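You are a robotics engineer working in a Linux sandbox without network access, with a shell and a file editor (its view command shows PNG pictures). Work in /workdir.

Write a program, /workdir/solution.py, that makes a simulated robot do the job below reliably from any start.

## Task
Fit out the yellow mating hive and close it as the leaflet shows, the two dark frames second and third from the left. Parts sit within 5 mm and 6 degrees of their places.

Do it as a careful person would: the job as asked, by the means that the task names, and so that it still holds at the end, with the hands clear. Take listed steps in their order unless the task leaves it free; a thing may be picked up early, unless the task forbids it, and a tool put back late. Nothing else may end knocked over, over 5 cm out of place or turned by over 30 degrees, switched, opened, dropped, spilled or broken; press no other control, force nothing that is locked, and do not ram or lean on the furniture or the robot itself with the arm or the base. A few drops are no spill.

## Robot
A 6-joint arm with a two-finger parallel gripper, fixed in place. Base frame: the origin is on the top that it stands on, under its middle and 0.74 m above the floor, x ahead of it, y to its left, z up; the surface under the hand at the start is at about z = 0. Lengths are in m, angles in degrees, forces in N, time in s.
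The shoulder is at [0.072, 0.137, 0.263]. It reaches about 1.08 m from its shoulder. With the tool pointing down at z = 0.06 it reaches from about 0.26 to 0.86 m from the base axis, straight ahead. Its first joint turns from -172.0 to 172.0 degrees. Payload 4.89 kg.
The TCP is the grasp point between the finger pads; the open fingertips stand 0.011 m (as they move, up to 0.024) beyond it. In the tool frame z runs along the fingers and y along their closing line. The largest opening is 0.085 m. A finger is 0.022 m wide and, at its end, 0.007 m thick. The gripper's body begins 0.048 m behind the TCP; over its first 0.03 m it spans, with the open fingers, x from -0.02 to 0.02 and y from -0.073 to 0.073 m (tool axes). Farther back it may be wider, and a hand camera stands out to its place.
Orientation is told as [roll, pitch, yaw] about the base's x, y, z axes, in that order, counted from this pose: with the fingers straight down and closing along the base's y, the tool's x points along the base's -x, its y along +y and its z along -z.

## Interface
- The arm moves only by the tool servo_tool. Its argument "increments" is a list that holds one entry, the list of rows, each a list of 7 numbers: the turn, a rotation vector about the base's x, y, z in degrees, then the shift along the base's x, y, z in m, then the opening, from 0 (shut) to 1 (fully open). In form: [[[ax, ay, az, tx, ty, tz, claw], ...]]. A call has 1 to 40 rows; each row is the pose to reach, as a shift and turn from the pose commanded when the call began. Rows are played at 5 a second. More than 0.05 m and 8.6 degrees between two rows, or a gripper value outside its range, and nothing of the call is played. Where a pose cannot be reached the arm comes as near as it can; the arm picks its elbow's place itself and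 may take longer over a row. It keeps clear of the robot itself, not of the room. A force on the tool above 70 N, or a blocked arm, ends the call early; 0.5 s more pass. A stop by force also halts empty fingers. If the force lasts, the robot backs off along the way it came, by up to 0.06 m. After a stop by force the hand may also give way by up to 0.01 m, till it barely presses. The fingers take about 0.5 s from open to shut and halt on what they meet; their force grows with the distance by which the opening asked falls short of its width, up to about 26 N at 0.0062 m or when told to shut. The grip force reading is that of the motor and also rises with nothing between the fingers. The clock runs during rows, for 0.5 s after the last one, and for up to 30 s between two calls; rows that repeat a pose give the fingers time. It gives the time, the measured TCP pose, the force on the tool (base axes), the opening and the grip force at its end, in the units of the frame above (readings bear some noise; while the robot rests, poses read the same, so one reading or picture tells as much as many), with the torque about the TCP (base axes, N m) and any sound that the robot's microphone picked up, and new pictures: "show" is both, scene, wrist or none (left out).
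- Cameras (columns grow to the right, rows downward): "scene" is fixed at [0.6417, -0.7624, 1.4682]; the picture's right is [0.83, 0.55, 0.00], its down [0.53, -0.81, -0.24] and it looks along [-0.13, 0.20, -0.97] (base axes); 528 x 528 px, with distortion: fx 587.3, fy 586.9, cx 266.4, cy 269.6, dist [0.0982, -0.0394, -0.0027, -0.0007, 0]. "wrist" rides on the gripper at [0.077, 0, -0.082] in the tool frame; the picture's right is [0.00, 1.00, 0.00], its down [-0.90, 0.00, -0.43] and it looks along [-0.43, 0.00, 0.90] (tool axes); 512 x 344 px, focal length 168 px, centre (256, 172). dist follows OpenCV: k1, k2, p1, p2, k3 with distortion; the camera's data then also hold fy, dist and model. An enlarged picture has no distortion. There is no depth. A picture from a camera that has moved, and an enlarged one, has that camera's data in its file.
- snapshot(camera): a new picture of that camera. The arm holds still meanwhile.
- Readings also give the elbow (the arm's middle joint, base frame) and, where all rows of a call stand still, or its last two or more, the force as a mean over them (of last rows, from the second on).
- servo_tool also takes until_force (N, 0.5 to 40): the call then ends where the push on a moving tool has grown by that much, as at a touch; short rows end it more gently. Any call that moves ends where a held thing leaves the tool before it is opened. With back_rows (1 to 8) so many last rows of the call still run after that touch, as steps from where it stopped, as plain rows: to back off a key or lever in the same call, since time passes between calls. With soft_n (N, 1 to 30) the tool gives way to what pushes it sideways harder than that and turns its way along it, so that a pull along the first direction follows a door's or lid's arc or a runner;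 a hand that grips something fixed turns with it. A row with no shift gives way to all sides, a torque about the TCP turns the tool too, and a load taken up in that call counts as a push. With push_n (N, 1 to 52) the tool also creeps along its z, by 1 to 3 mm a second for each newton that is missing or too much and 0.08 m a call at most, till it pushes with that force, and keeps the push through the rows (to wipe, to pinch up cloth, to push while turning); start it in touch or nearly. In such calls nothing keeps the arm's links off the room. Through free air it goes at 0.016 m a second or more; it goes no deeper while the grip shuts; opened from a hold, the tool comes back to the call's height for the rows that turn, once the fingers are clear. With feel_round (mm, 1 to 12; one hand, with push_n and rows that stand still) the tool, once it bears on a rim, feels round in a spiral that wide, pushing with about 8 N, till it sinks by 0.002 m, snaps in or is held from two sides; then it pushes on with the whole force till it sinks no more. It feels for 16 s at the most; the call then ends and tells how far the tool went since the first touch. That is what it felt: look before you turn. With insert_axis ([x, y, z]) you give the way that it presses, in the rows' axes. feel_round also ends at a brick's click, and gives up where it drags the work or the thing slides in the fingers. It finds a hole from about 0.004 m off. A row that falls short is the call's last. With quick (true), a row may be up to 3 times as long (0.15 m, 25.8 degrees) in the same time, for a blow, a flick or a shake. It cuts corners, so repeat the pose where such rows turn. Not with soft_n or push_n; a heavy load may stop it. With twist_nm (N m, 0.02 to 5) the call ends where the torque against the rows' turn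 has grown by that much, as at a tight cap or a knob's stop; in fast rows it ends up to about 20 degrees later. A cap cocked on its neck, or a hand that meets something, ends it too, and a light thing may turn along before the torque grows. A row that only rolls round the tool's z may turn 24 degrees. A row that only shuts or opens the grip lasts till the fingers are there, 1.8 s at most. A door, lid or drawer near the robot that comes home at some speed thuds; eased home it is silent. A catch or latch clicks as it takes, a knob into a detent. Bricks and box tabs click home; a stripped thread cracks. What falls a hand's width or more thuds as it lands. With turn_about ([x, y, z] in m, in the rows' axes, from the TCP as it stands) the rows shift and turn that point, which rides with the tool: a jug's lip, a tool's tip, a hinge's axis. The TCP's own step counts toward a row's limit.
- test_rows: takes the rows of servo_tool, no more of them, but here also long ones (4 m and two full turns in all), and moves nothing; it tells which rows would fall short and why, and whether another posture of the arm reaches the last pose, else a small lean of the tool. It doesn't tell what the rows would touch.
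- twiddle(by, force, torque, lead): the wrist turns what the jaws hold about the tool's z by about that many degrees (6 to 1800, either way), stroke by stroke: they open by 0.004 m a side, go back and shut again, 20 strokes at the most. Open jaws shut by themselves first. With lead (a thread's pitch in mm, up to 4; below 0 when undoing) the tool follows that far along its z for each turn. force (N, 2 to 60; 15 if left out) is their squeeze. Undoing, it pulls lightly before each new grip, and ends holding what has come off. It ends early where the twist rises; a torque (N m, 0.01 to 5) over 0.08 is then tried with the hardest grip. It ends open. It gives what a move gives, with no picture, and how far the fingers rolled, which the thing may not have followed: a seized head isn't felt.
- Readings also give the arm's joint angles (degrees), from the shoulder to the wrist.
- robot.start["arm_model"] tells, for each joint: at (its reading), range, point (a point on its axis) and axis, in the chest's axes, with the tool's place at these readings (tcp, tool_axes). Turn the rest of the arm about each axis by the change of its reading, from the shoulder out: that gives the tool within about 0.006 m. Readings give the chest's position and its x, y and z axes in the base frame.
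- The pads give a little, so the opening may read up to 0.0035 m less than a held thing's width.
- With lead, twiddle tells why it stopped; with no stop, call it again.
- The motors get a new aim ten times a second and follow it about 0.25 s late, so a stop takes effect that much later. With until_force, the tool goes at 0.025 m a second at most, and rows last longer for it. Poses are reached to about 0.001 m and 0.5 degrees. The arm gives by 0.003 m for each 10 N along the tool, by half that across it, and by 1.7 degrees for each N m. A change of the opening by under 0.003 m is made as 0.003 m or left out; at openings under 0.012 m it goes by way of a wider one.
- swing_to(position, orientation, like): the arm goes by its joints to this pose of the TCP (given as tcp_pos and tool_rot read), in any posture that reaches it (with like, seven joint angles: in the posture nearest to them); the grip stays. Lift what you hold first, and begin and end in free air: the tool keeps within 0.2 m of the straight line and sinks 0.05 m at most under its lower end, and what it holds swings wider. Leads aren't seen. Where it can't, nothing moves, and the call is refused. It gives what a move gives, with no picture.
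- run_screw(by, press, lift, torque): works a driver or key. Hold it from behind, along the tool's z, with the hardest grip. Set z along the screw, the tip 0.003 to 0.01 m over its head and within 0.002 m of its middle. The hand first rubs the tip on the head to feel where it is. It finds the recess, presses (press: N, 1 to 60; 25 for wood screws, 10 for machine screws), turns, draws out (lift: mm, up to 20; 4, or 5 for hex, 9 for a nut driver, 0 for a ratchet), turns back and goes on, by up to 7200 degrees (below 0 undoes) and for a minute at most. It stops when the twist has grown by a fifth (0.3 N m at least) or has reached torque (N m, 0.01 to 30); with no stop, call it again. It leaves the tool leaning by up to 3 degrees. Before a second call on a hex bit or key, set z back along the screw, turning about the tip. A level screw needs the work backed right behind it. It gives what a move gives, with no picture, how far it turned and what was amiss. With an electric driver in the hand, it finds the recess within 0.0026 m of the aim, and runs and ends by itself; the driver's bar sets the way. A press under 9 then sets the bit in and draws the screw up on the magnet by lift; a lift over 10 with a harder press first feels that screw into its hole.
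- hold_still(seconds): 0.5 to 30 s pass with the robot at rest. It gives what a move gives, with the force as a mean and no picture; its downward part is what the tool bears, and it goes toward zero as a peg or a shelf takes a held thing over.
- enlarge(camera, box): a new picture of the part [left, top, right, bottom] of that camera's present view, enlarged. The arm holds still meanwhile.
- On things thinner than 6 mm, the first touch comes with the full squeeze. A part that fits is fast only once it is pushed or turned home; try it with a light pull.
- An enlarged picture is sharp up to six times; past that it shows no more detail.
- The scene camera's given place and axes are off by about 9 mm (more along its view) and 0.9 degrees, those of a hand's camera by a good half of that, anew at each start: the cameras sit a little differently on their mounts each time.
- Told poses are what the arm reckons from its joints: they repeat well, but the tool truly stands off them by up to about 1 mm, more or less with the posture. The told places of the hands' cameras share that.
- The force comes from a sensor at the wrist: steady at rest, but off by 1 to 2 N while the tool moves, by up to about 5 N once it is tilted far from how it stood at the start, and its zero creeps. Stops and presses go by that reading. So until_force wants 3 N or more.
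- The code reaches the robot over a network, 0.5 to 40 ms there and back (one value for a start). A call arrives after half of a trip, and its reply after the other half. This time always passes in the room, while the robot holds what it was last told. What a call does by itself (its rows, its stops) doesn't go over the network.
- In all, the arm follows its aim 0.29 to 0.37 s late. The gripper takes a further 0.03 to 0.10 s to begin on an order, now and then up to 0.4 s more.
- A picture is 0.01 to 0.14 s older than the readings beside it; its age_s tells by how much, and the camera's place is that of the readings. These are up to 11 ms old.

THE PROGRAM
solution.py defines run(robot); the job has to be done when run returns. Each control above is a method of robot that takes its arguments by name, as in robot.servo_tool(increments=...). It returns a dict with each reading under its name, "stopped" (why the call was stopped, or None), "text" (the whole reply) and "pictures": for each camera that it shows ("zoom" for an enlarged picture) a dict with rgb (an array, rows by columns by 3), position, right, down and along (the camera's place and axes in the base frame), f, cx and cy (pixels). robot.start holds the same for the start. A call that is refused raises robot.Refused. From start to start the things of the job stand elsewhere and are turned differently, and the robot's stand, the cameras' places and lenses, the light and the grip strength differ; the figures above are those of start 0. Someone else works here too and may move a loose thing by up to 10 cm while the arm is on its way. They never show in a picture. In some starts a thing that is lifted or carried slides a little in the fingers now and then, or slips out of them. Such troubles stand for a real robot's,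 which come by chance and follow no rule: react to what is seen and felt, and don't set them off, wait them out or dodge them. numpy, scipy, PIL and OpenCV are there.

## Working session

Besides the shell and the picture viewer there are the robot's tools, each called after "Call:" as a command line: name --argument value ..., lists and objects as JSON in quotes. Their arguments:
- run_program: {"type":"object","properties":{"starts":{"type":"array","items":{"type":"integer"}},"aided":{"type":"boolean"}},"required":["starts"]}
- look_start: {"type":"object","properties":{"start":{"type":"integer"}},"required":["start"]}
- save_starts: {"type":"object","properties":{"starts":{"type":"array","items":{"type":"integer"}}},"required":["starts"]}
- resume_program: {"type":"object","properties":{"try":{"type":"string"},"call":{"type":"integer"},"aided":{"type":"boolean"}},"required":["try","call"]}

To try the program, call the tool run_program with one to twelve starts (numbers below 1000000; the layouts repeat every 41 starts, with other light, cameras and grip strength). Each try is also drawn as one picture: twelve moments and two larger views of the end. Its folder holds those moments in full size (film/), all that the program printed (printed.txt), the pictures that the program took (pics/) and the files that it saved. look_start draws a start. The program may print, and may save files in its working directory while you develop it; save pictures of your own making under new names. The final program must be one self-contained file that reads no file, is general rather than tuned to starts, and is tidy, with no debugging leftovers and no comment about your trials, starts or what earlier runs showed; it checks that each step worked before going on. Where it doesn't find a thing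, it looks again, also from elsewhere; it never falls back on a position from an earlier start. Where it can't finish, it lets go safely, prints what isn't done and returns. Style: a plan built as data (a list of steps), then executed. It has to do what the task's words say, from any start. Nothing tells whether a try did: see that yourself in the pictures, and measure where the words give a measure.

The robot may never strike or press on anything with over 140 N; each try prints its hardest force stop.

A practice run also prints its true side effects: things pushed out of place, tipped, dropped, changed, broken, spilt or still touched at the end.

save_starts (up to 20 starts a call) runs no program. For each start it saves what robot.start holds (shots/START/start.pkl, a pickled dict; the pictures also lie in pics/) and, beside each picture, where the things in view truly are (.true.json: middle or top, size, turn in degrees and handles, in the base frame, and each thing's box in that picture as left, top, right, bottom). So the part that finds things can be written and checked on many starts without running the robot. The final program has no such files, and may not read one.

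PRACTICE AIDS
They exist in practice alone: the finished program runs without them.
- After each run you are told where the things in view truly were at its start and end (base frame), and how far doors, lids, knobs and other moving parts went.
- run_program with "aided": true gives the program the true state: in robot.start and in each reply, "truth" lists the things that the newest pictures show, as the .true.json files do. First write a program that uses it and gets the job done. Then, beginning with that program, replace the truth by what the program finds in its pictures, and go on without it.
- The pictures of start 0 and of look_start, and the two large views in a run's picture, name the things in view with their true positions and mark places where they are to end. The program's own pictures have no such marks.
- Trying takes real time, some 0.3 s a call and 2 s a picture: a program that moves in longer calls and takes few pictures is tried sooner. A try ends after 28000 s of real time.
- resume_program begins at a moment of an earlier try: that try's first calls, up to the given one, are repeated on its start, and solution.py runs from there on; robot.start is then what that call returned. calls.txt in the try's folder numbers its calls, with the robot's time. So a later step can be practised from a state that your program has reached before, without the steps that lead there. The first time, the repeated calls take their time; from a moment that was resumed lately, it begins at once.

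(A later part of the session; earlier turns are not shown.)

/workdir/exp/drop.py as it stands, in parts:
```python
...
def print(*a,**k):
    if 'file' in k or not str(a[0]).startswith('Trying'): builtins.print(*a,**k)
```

View /workdir/tmp/a.png

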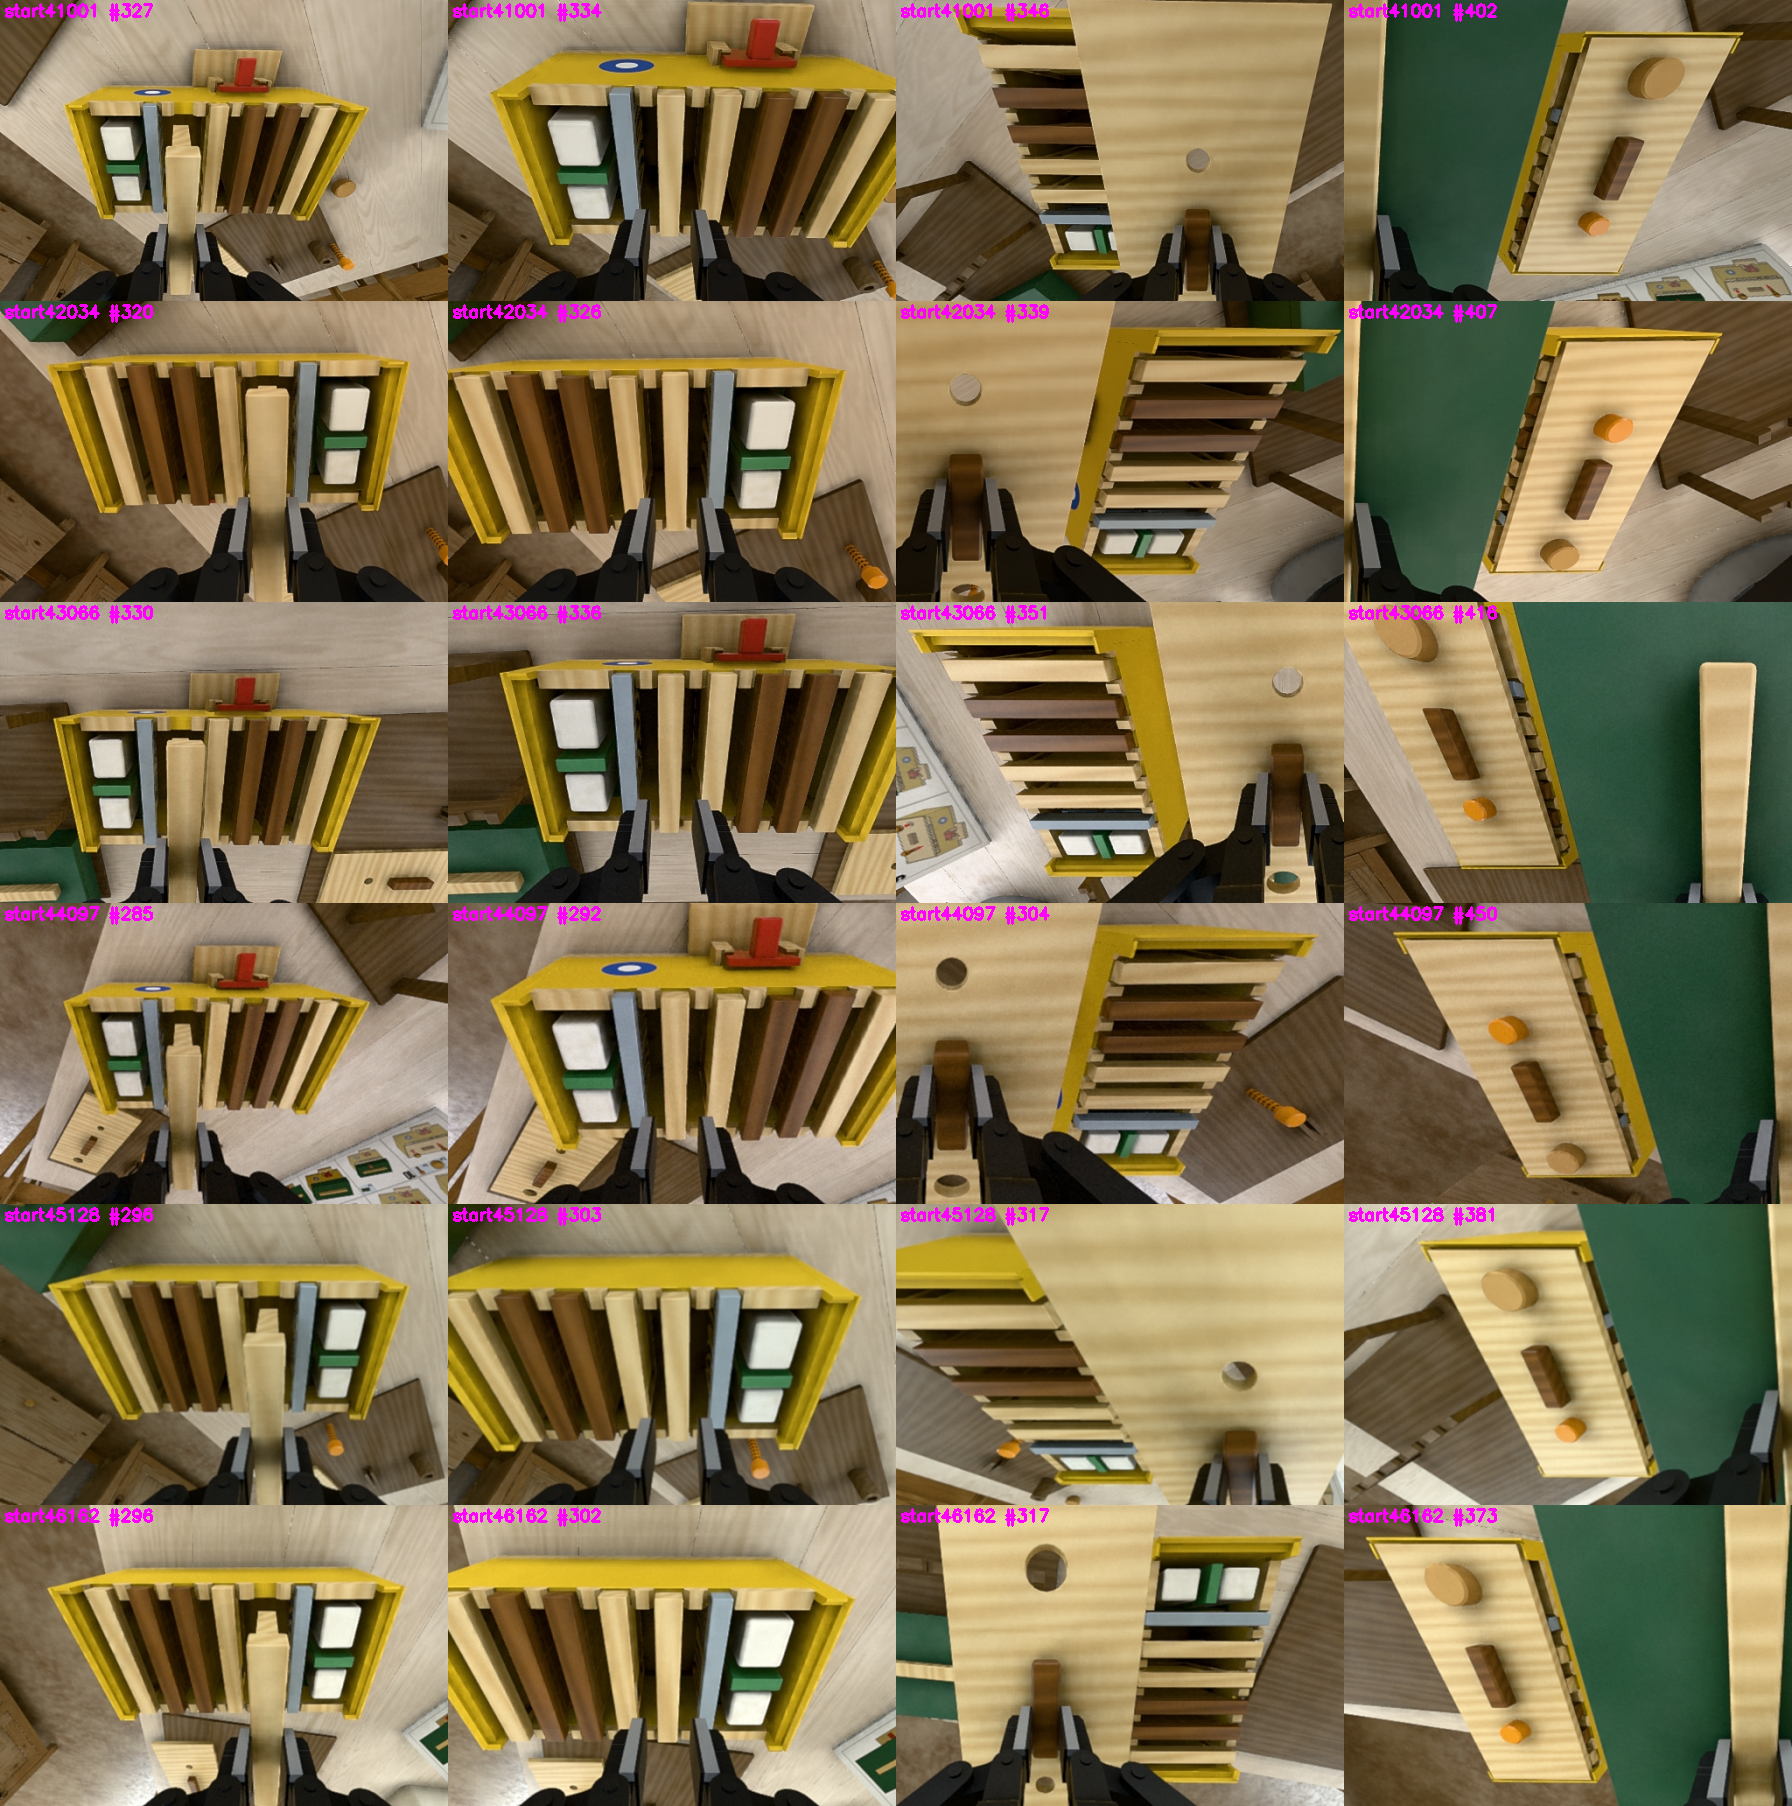

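View /workdir/runs/077_start44097/film.png

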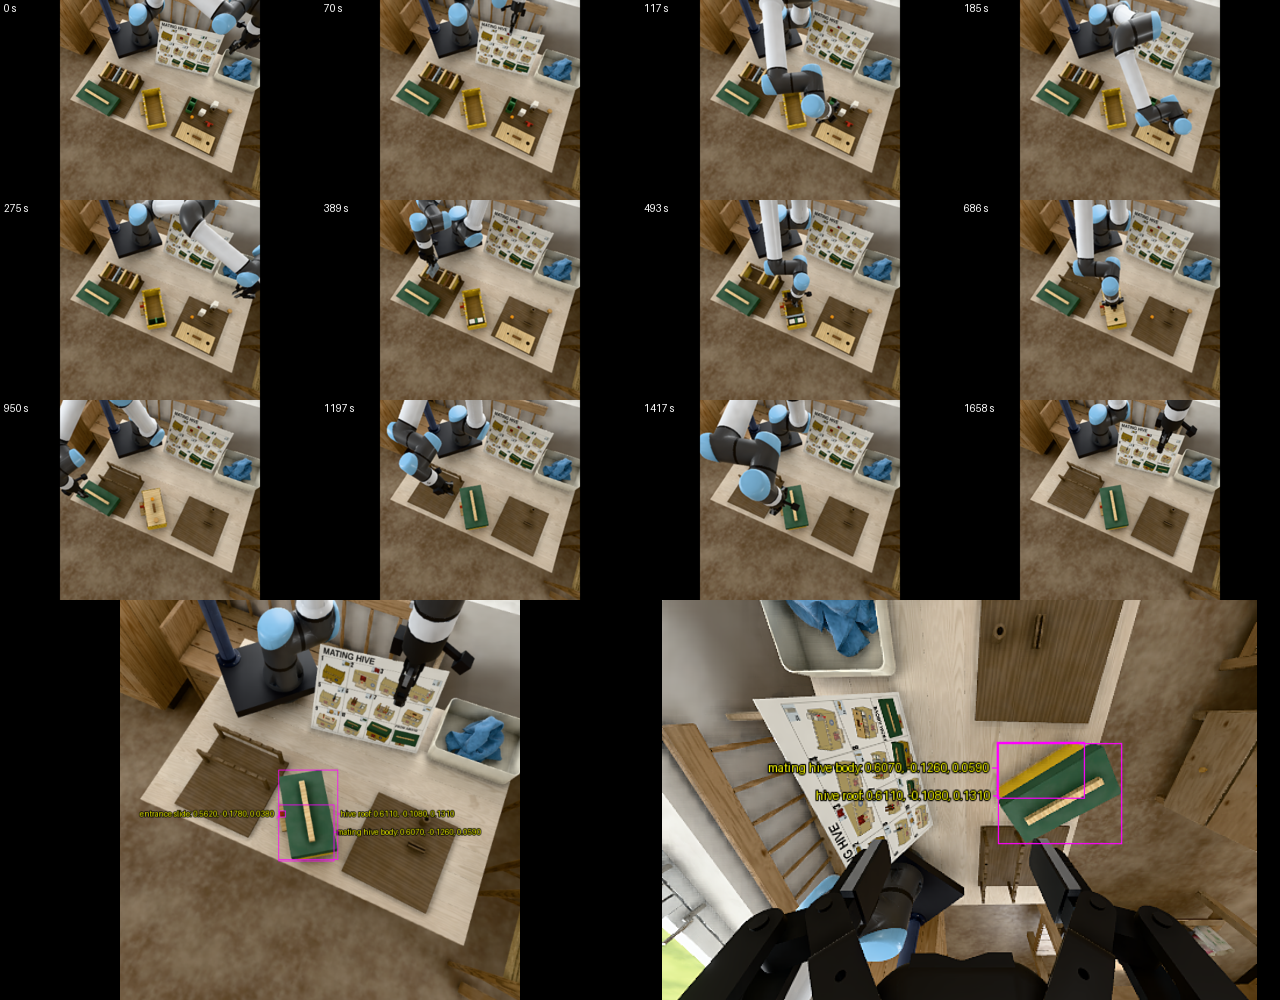

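```bash
cd /workdir && cat > tmp/chk.py <<'E'
import cv2,glob,os,numpy as np
def pics(r): return sorted((int(os.path.basename(f).split('_')[0]),f) for f in glob.glob(f'runs/{r}/pics/*.png') if 'scene' not in f)
def tile(r,items):
    out=[]
    for n,f in items:
        im=cv2.resize(cv2.imread(f),(400,269),interpolation=cv2.INTER_AREA); cv2.putText(im,f'{r[9:]} #{n}',(4,16),0,0.55,(255,0,255),2); out.append(im)
    return np.hstack(out)
def red(f):
    h=cv2.cvtColor(cv2.imread(f),cv2.COLOR_BGR2HSV); return (((h[...,0]<5)|(h[...,0]>175))&(h[...,1]>170)&(h[...,2]>90)).mean()
rows=[tile('077_start44097',[p for p in pics('077_start44097') if p[0] in (450,454,456,459)])]
for r in ('077_start45128','077_start43066'):
    late=[p for p in pics(r) if p[0]>170]
    rows.append(tile(r,sorted(sorted(late,key=lambda p:-red(p[1]))[:2]+[p for p in late if red(p[1])>0.0004][-2:])))
cv2.imwrite('tmp/c.png',np.vstack(rows))
E
python tmp/chk.py; python - <<'E'
import numpy as np
R={32957:(0.564,0.036,139,0.552,0.022),34061:(0.636,-0.056,-54,0.649,-0.046),35171:(0.565,0.035,138,0.553,0.02),36293:(0.48,-0.341,0,0.478,-0.321),41001:(0.593,-0.004,-82,0.611,-0.003),42034:(0.565,-0.143,105,0.547,-0.146),43066:(0.529,0.098,-136,0.543,0.084),44097:(0.607,-0.126,-11,0.611,-0.108),45128:(0.655,-0.035,103,0.638,-0.04),46162:(0.684,-0.026,145,0.674,-0.042)}
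for k,(x,y,a,u,v) in R.items():
    a=np.radians(a); print(k,'roof off centre, mm: %.1f'%(1e3*np.hypot(x-0.02*np.sin(a)-u,y+0.02*np.cos(a)-v)))
E
```

```text
32957 roof off centre, mm: 1.6
34061 roof off centre, mm: 3.6
35171 roof off centre, mm: 1.4
36293 roof off centre, mm: 2.0
41001 roof off centre, mm: 2.5
42034 roof off centre, mm: 2.5
43066 roof off centre, mm: 0.4
44097 roof off centre, mm: 1.6
45128 roof off centre, mm: 2.5
46162 roof off centre, mm: 1.5
Traceback (most recent call last):
  File "/workdir/tmp/chk.py", line 14, in <module>
    cv2.imwrite('tmp/c.png',np.vstack(rows))
                            ~~~~~~~~~^^^^^^
    return _nx.concatenate(arrs, 0, dtype=dtype, casting=casting)
           ~~~~~~~~~~~~~~~^^^^^^^^^^^^^^^^^^^^^^^^^^^^^^^^^^^^^^^
ValueError: all the input array dimensions except for the concatenation axis must match exactly, but along dimension 1, the array at index 0 has size 1600 and the array at index 1 has size 800
```

View /workdir/tmp/c.png

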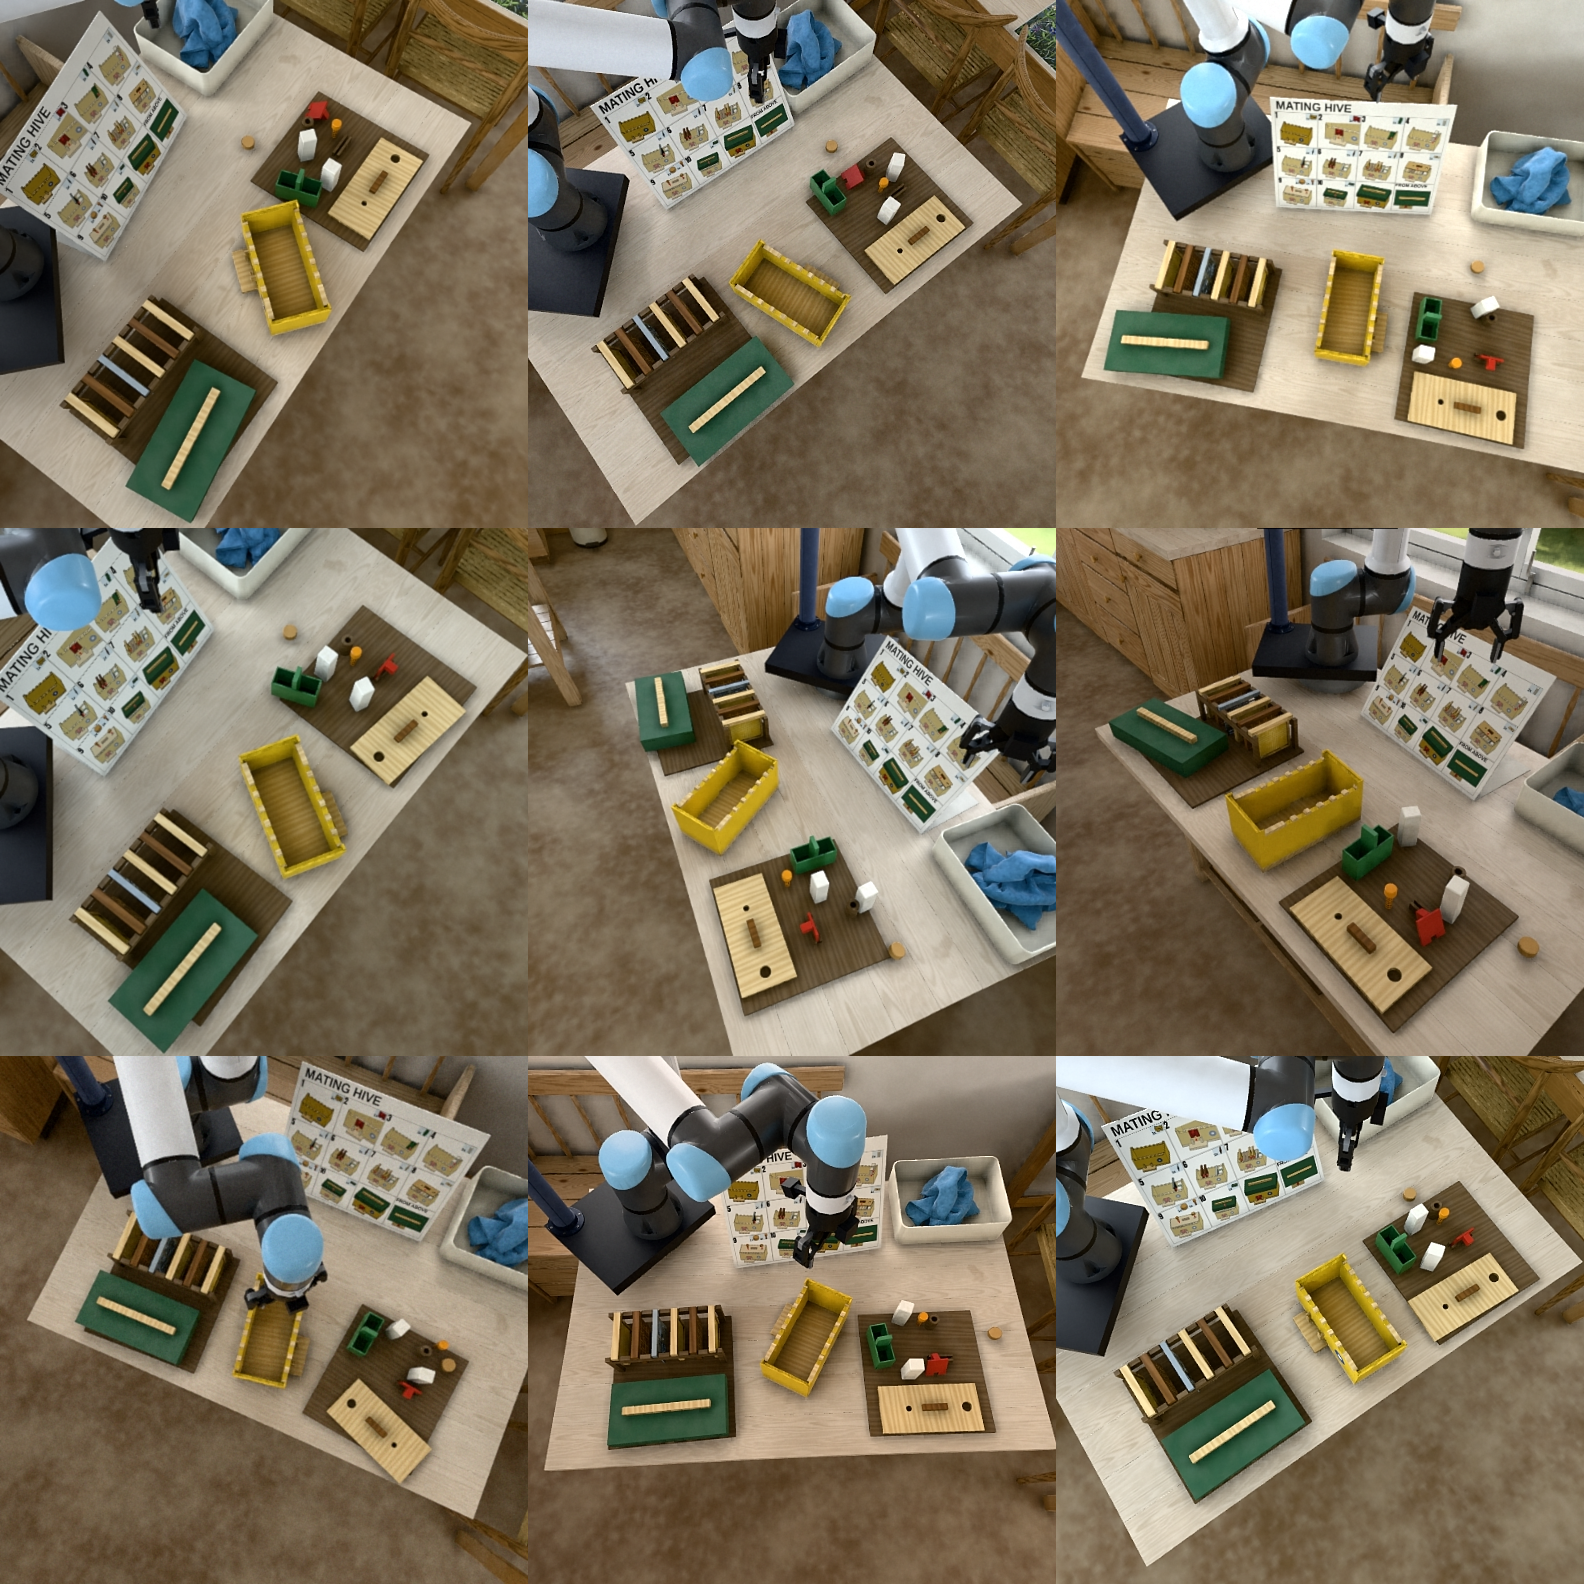

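```bash
cd /workdir && cmp solution.py runs/077_start46162/solution.py && echo "final file = the one tried"; grep -n -E "open\(|pickle|truth|_D\.|/workdir" solution.py | head; grep -n -i -E "#.*(start [0-9]|trial|earlier run|debug)" solution.py | head; awk 'length>120' solution.py | wc -l
```

```text
final file = the one tried
0
```

```bash
cd /workdir && python - <<'E'
src=open('tmp/chk.py').read().split("rows=[tile")[0]
exec(src)
rows=[tile('077_start44097',[p for p in pics('077_start44097') if p[0] in (450,454,456,459)])]
for r in ('077_start45128','077_start43066'):
    reds=[p for p in pics(r) if red(p[1])>0.0003]
    print(r,[(n,round(red(f),4)) for n,f in reds])
    rows.append(tile(r,reds[-4:]))
cv2.imwrite('tmp/chk.png',np.vstack(rows))
E
```

```text
077_start45128 [(6, np.float64(0.0003)), (19, np.float64(0.0009)), (57, np.float64(0.0019)), (60, np.float64(0.0024)), (63, np.float64(0.0012)), (74, np.float64(0.0582)), (76, np.float64(0.0803)), (78, np.float64(0.007)), (81, np.float64(0.0544)), (87, np.float64(0.0628)), (88, np.float64(0.0182)), (95, np.float64(0.0231)), (97, np.float64(0.0185)), (101, np.float64(0.0246)), (104, np.float64(0.0248)), (110, np.float64(0.0506)), (111, np.float64(0.0045)), (118, np.float64(0.0005))]
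077_start43066 [(0, np.float64(0.0003)), (19, np.float64(0.0004)), (24, np.float64(0.0003)), (29, np.float64(0.0004)), (39, np.float64(0.0004)), (41, np.float64(0.0035)), (45, np.float64(0.0038)), (56, np.float64(0.0514)), (58, np.float64(0.0538)), (62, np.float64(0.062)), (66, np.float64(0.0406)), (73, np.float64(0.1069)), (74, np.float64(0.0122)), (81, np.float64(0.0391)), (84, np.float64(0.0169)), (86, np.float64(0.0194)), (90, np.float64(0.0164)), (96, np.float64(0.0481)), (97, np.float64(0.0079)), (104, np.float64(0.0033)), (126, np.float64(0.0011)), (169, np.float64(0.0026)), (178, np.float64(0.0007)), (199, np.float64(0.0009)), (206, np.float64(0.0011)), (221, np.float64(0.0022)), (228, np.float64(0.0035)), (243, np.float64(0.0004)), (249, np.float64(0.0014)), (264, np.float64(0.001)), (266, np.float64(0.0003)), (270, np.float64(0.0003)), (288, np.float64(0.0015)), (293, np.float64(0.0022)), (308, np.float64(0.0004)), (315, np.float64(0.0009)), (330, np.float64(0.0015)), (336, np.float64(0.0016)), (353, np.float64(0.0011)), (360, np.float64(0.0007)), (374, np.float64(0.0007)), (415, np.float64(0.0008)), (424, np.float64(0.0006))]
```

View /workdir/tmp/chk.png

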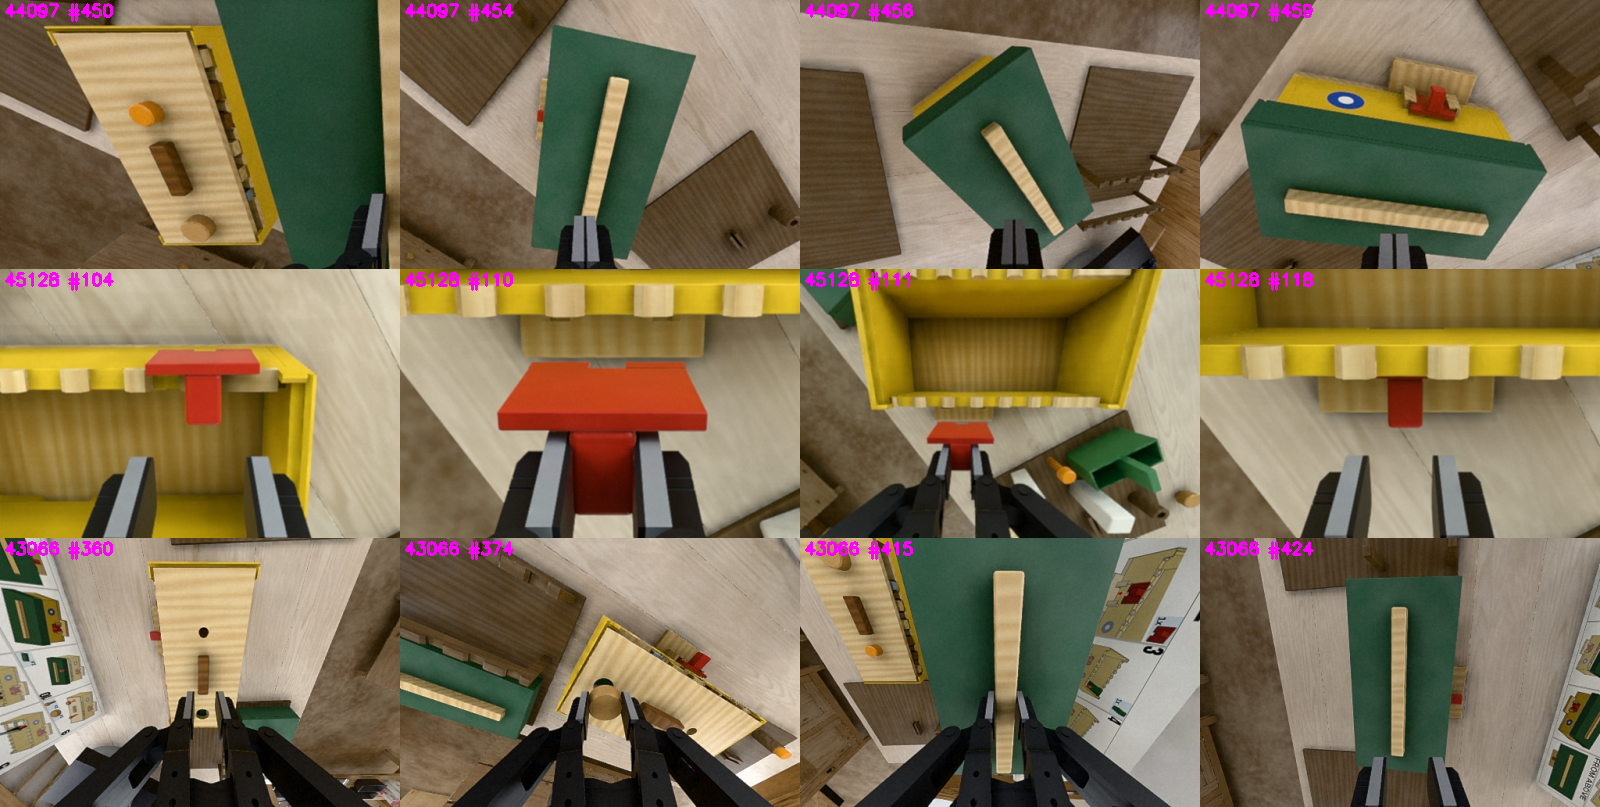

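View /workdir/runs/077_start45128/film.png

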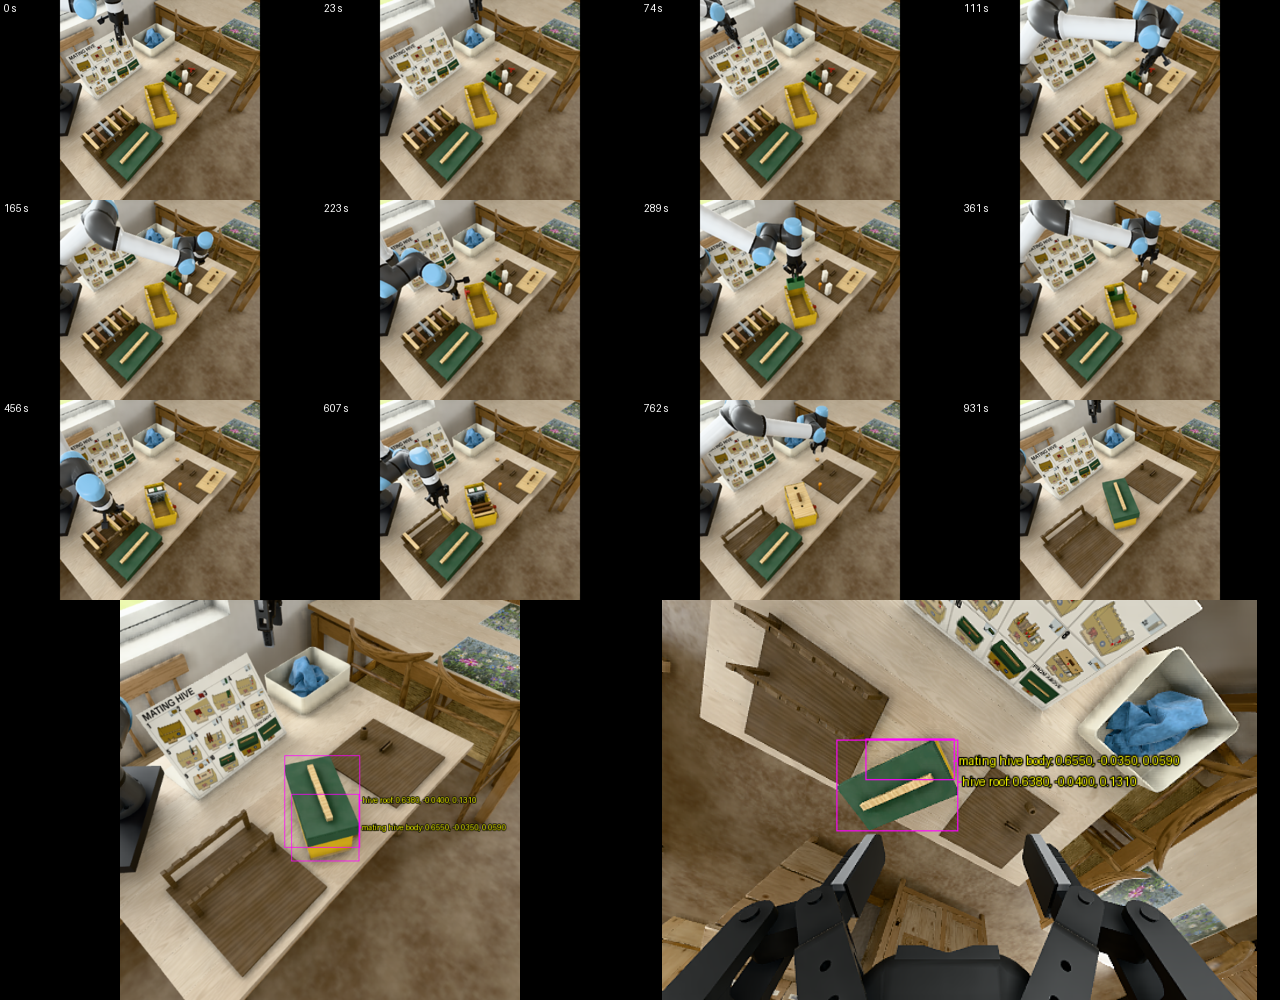

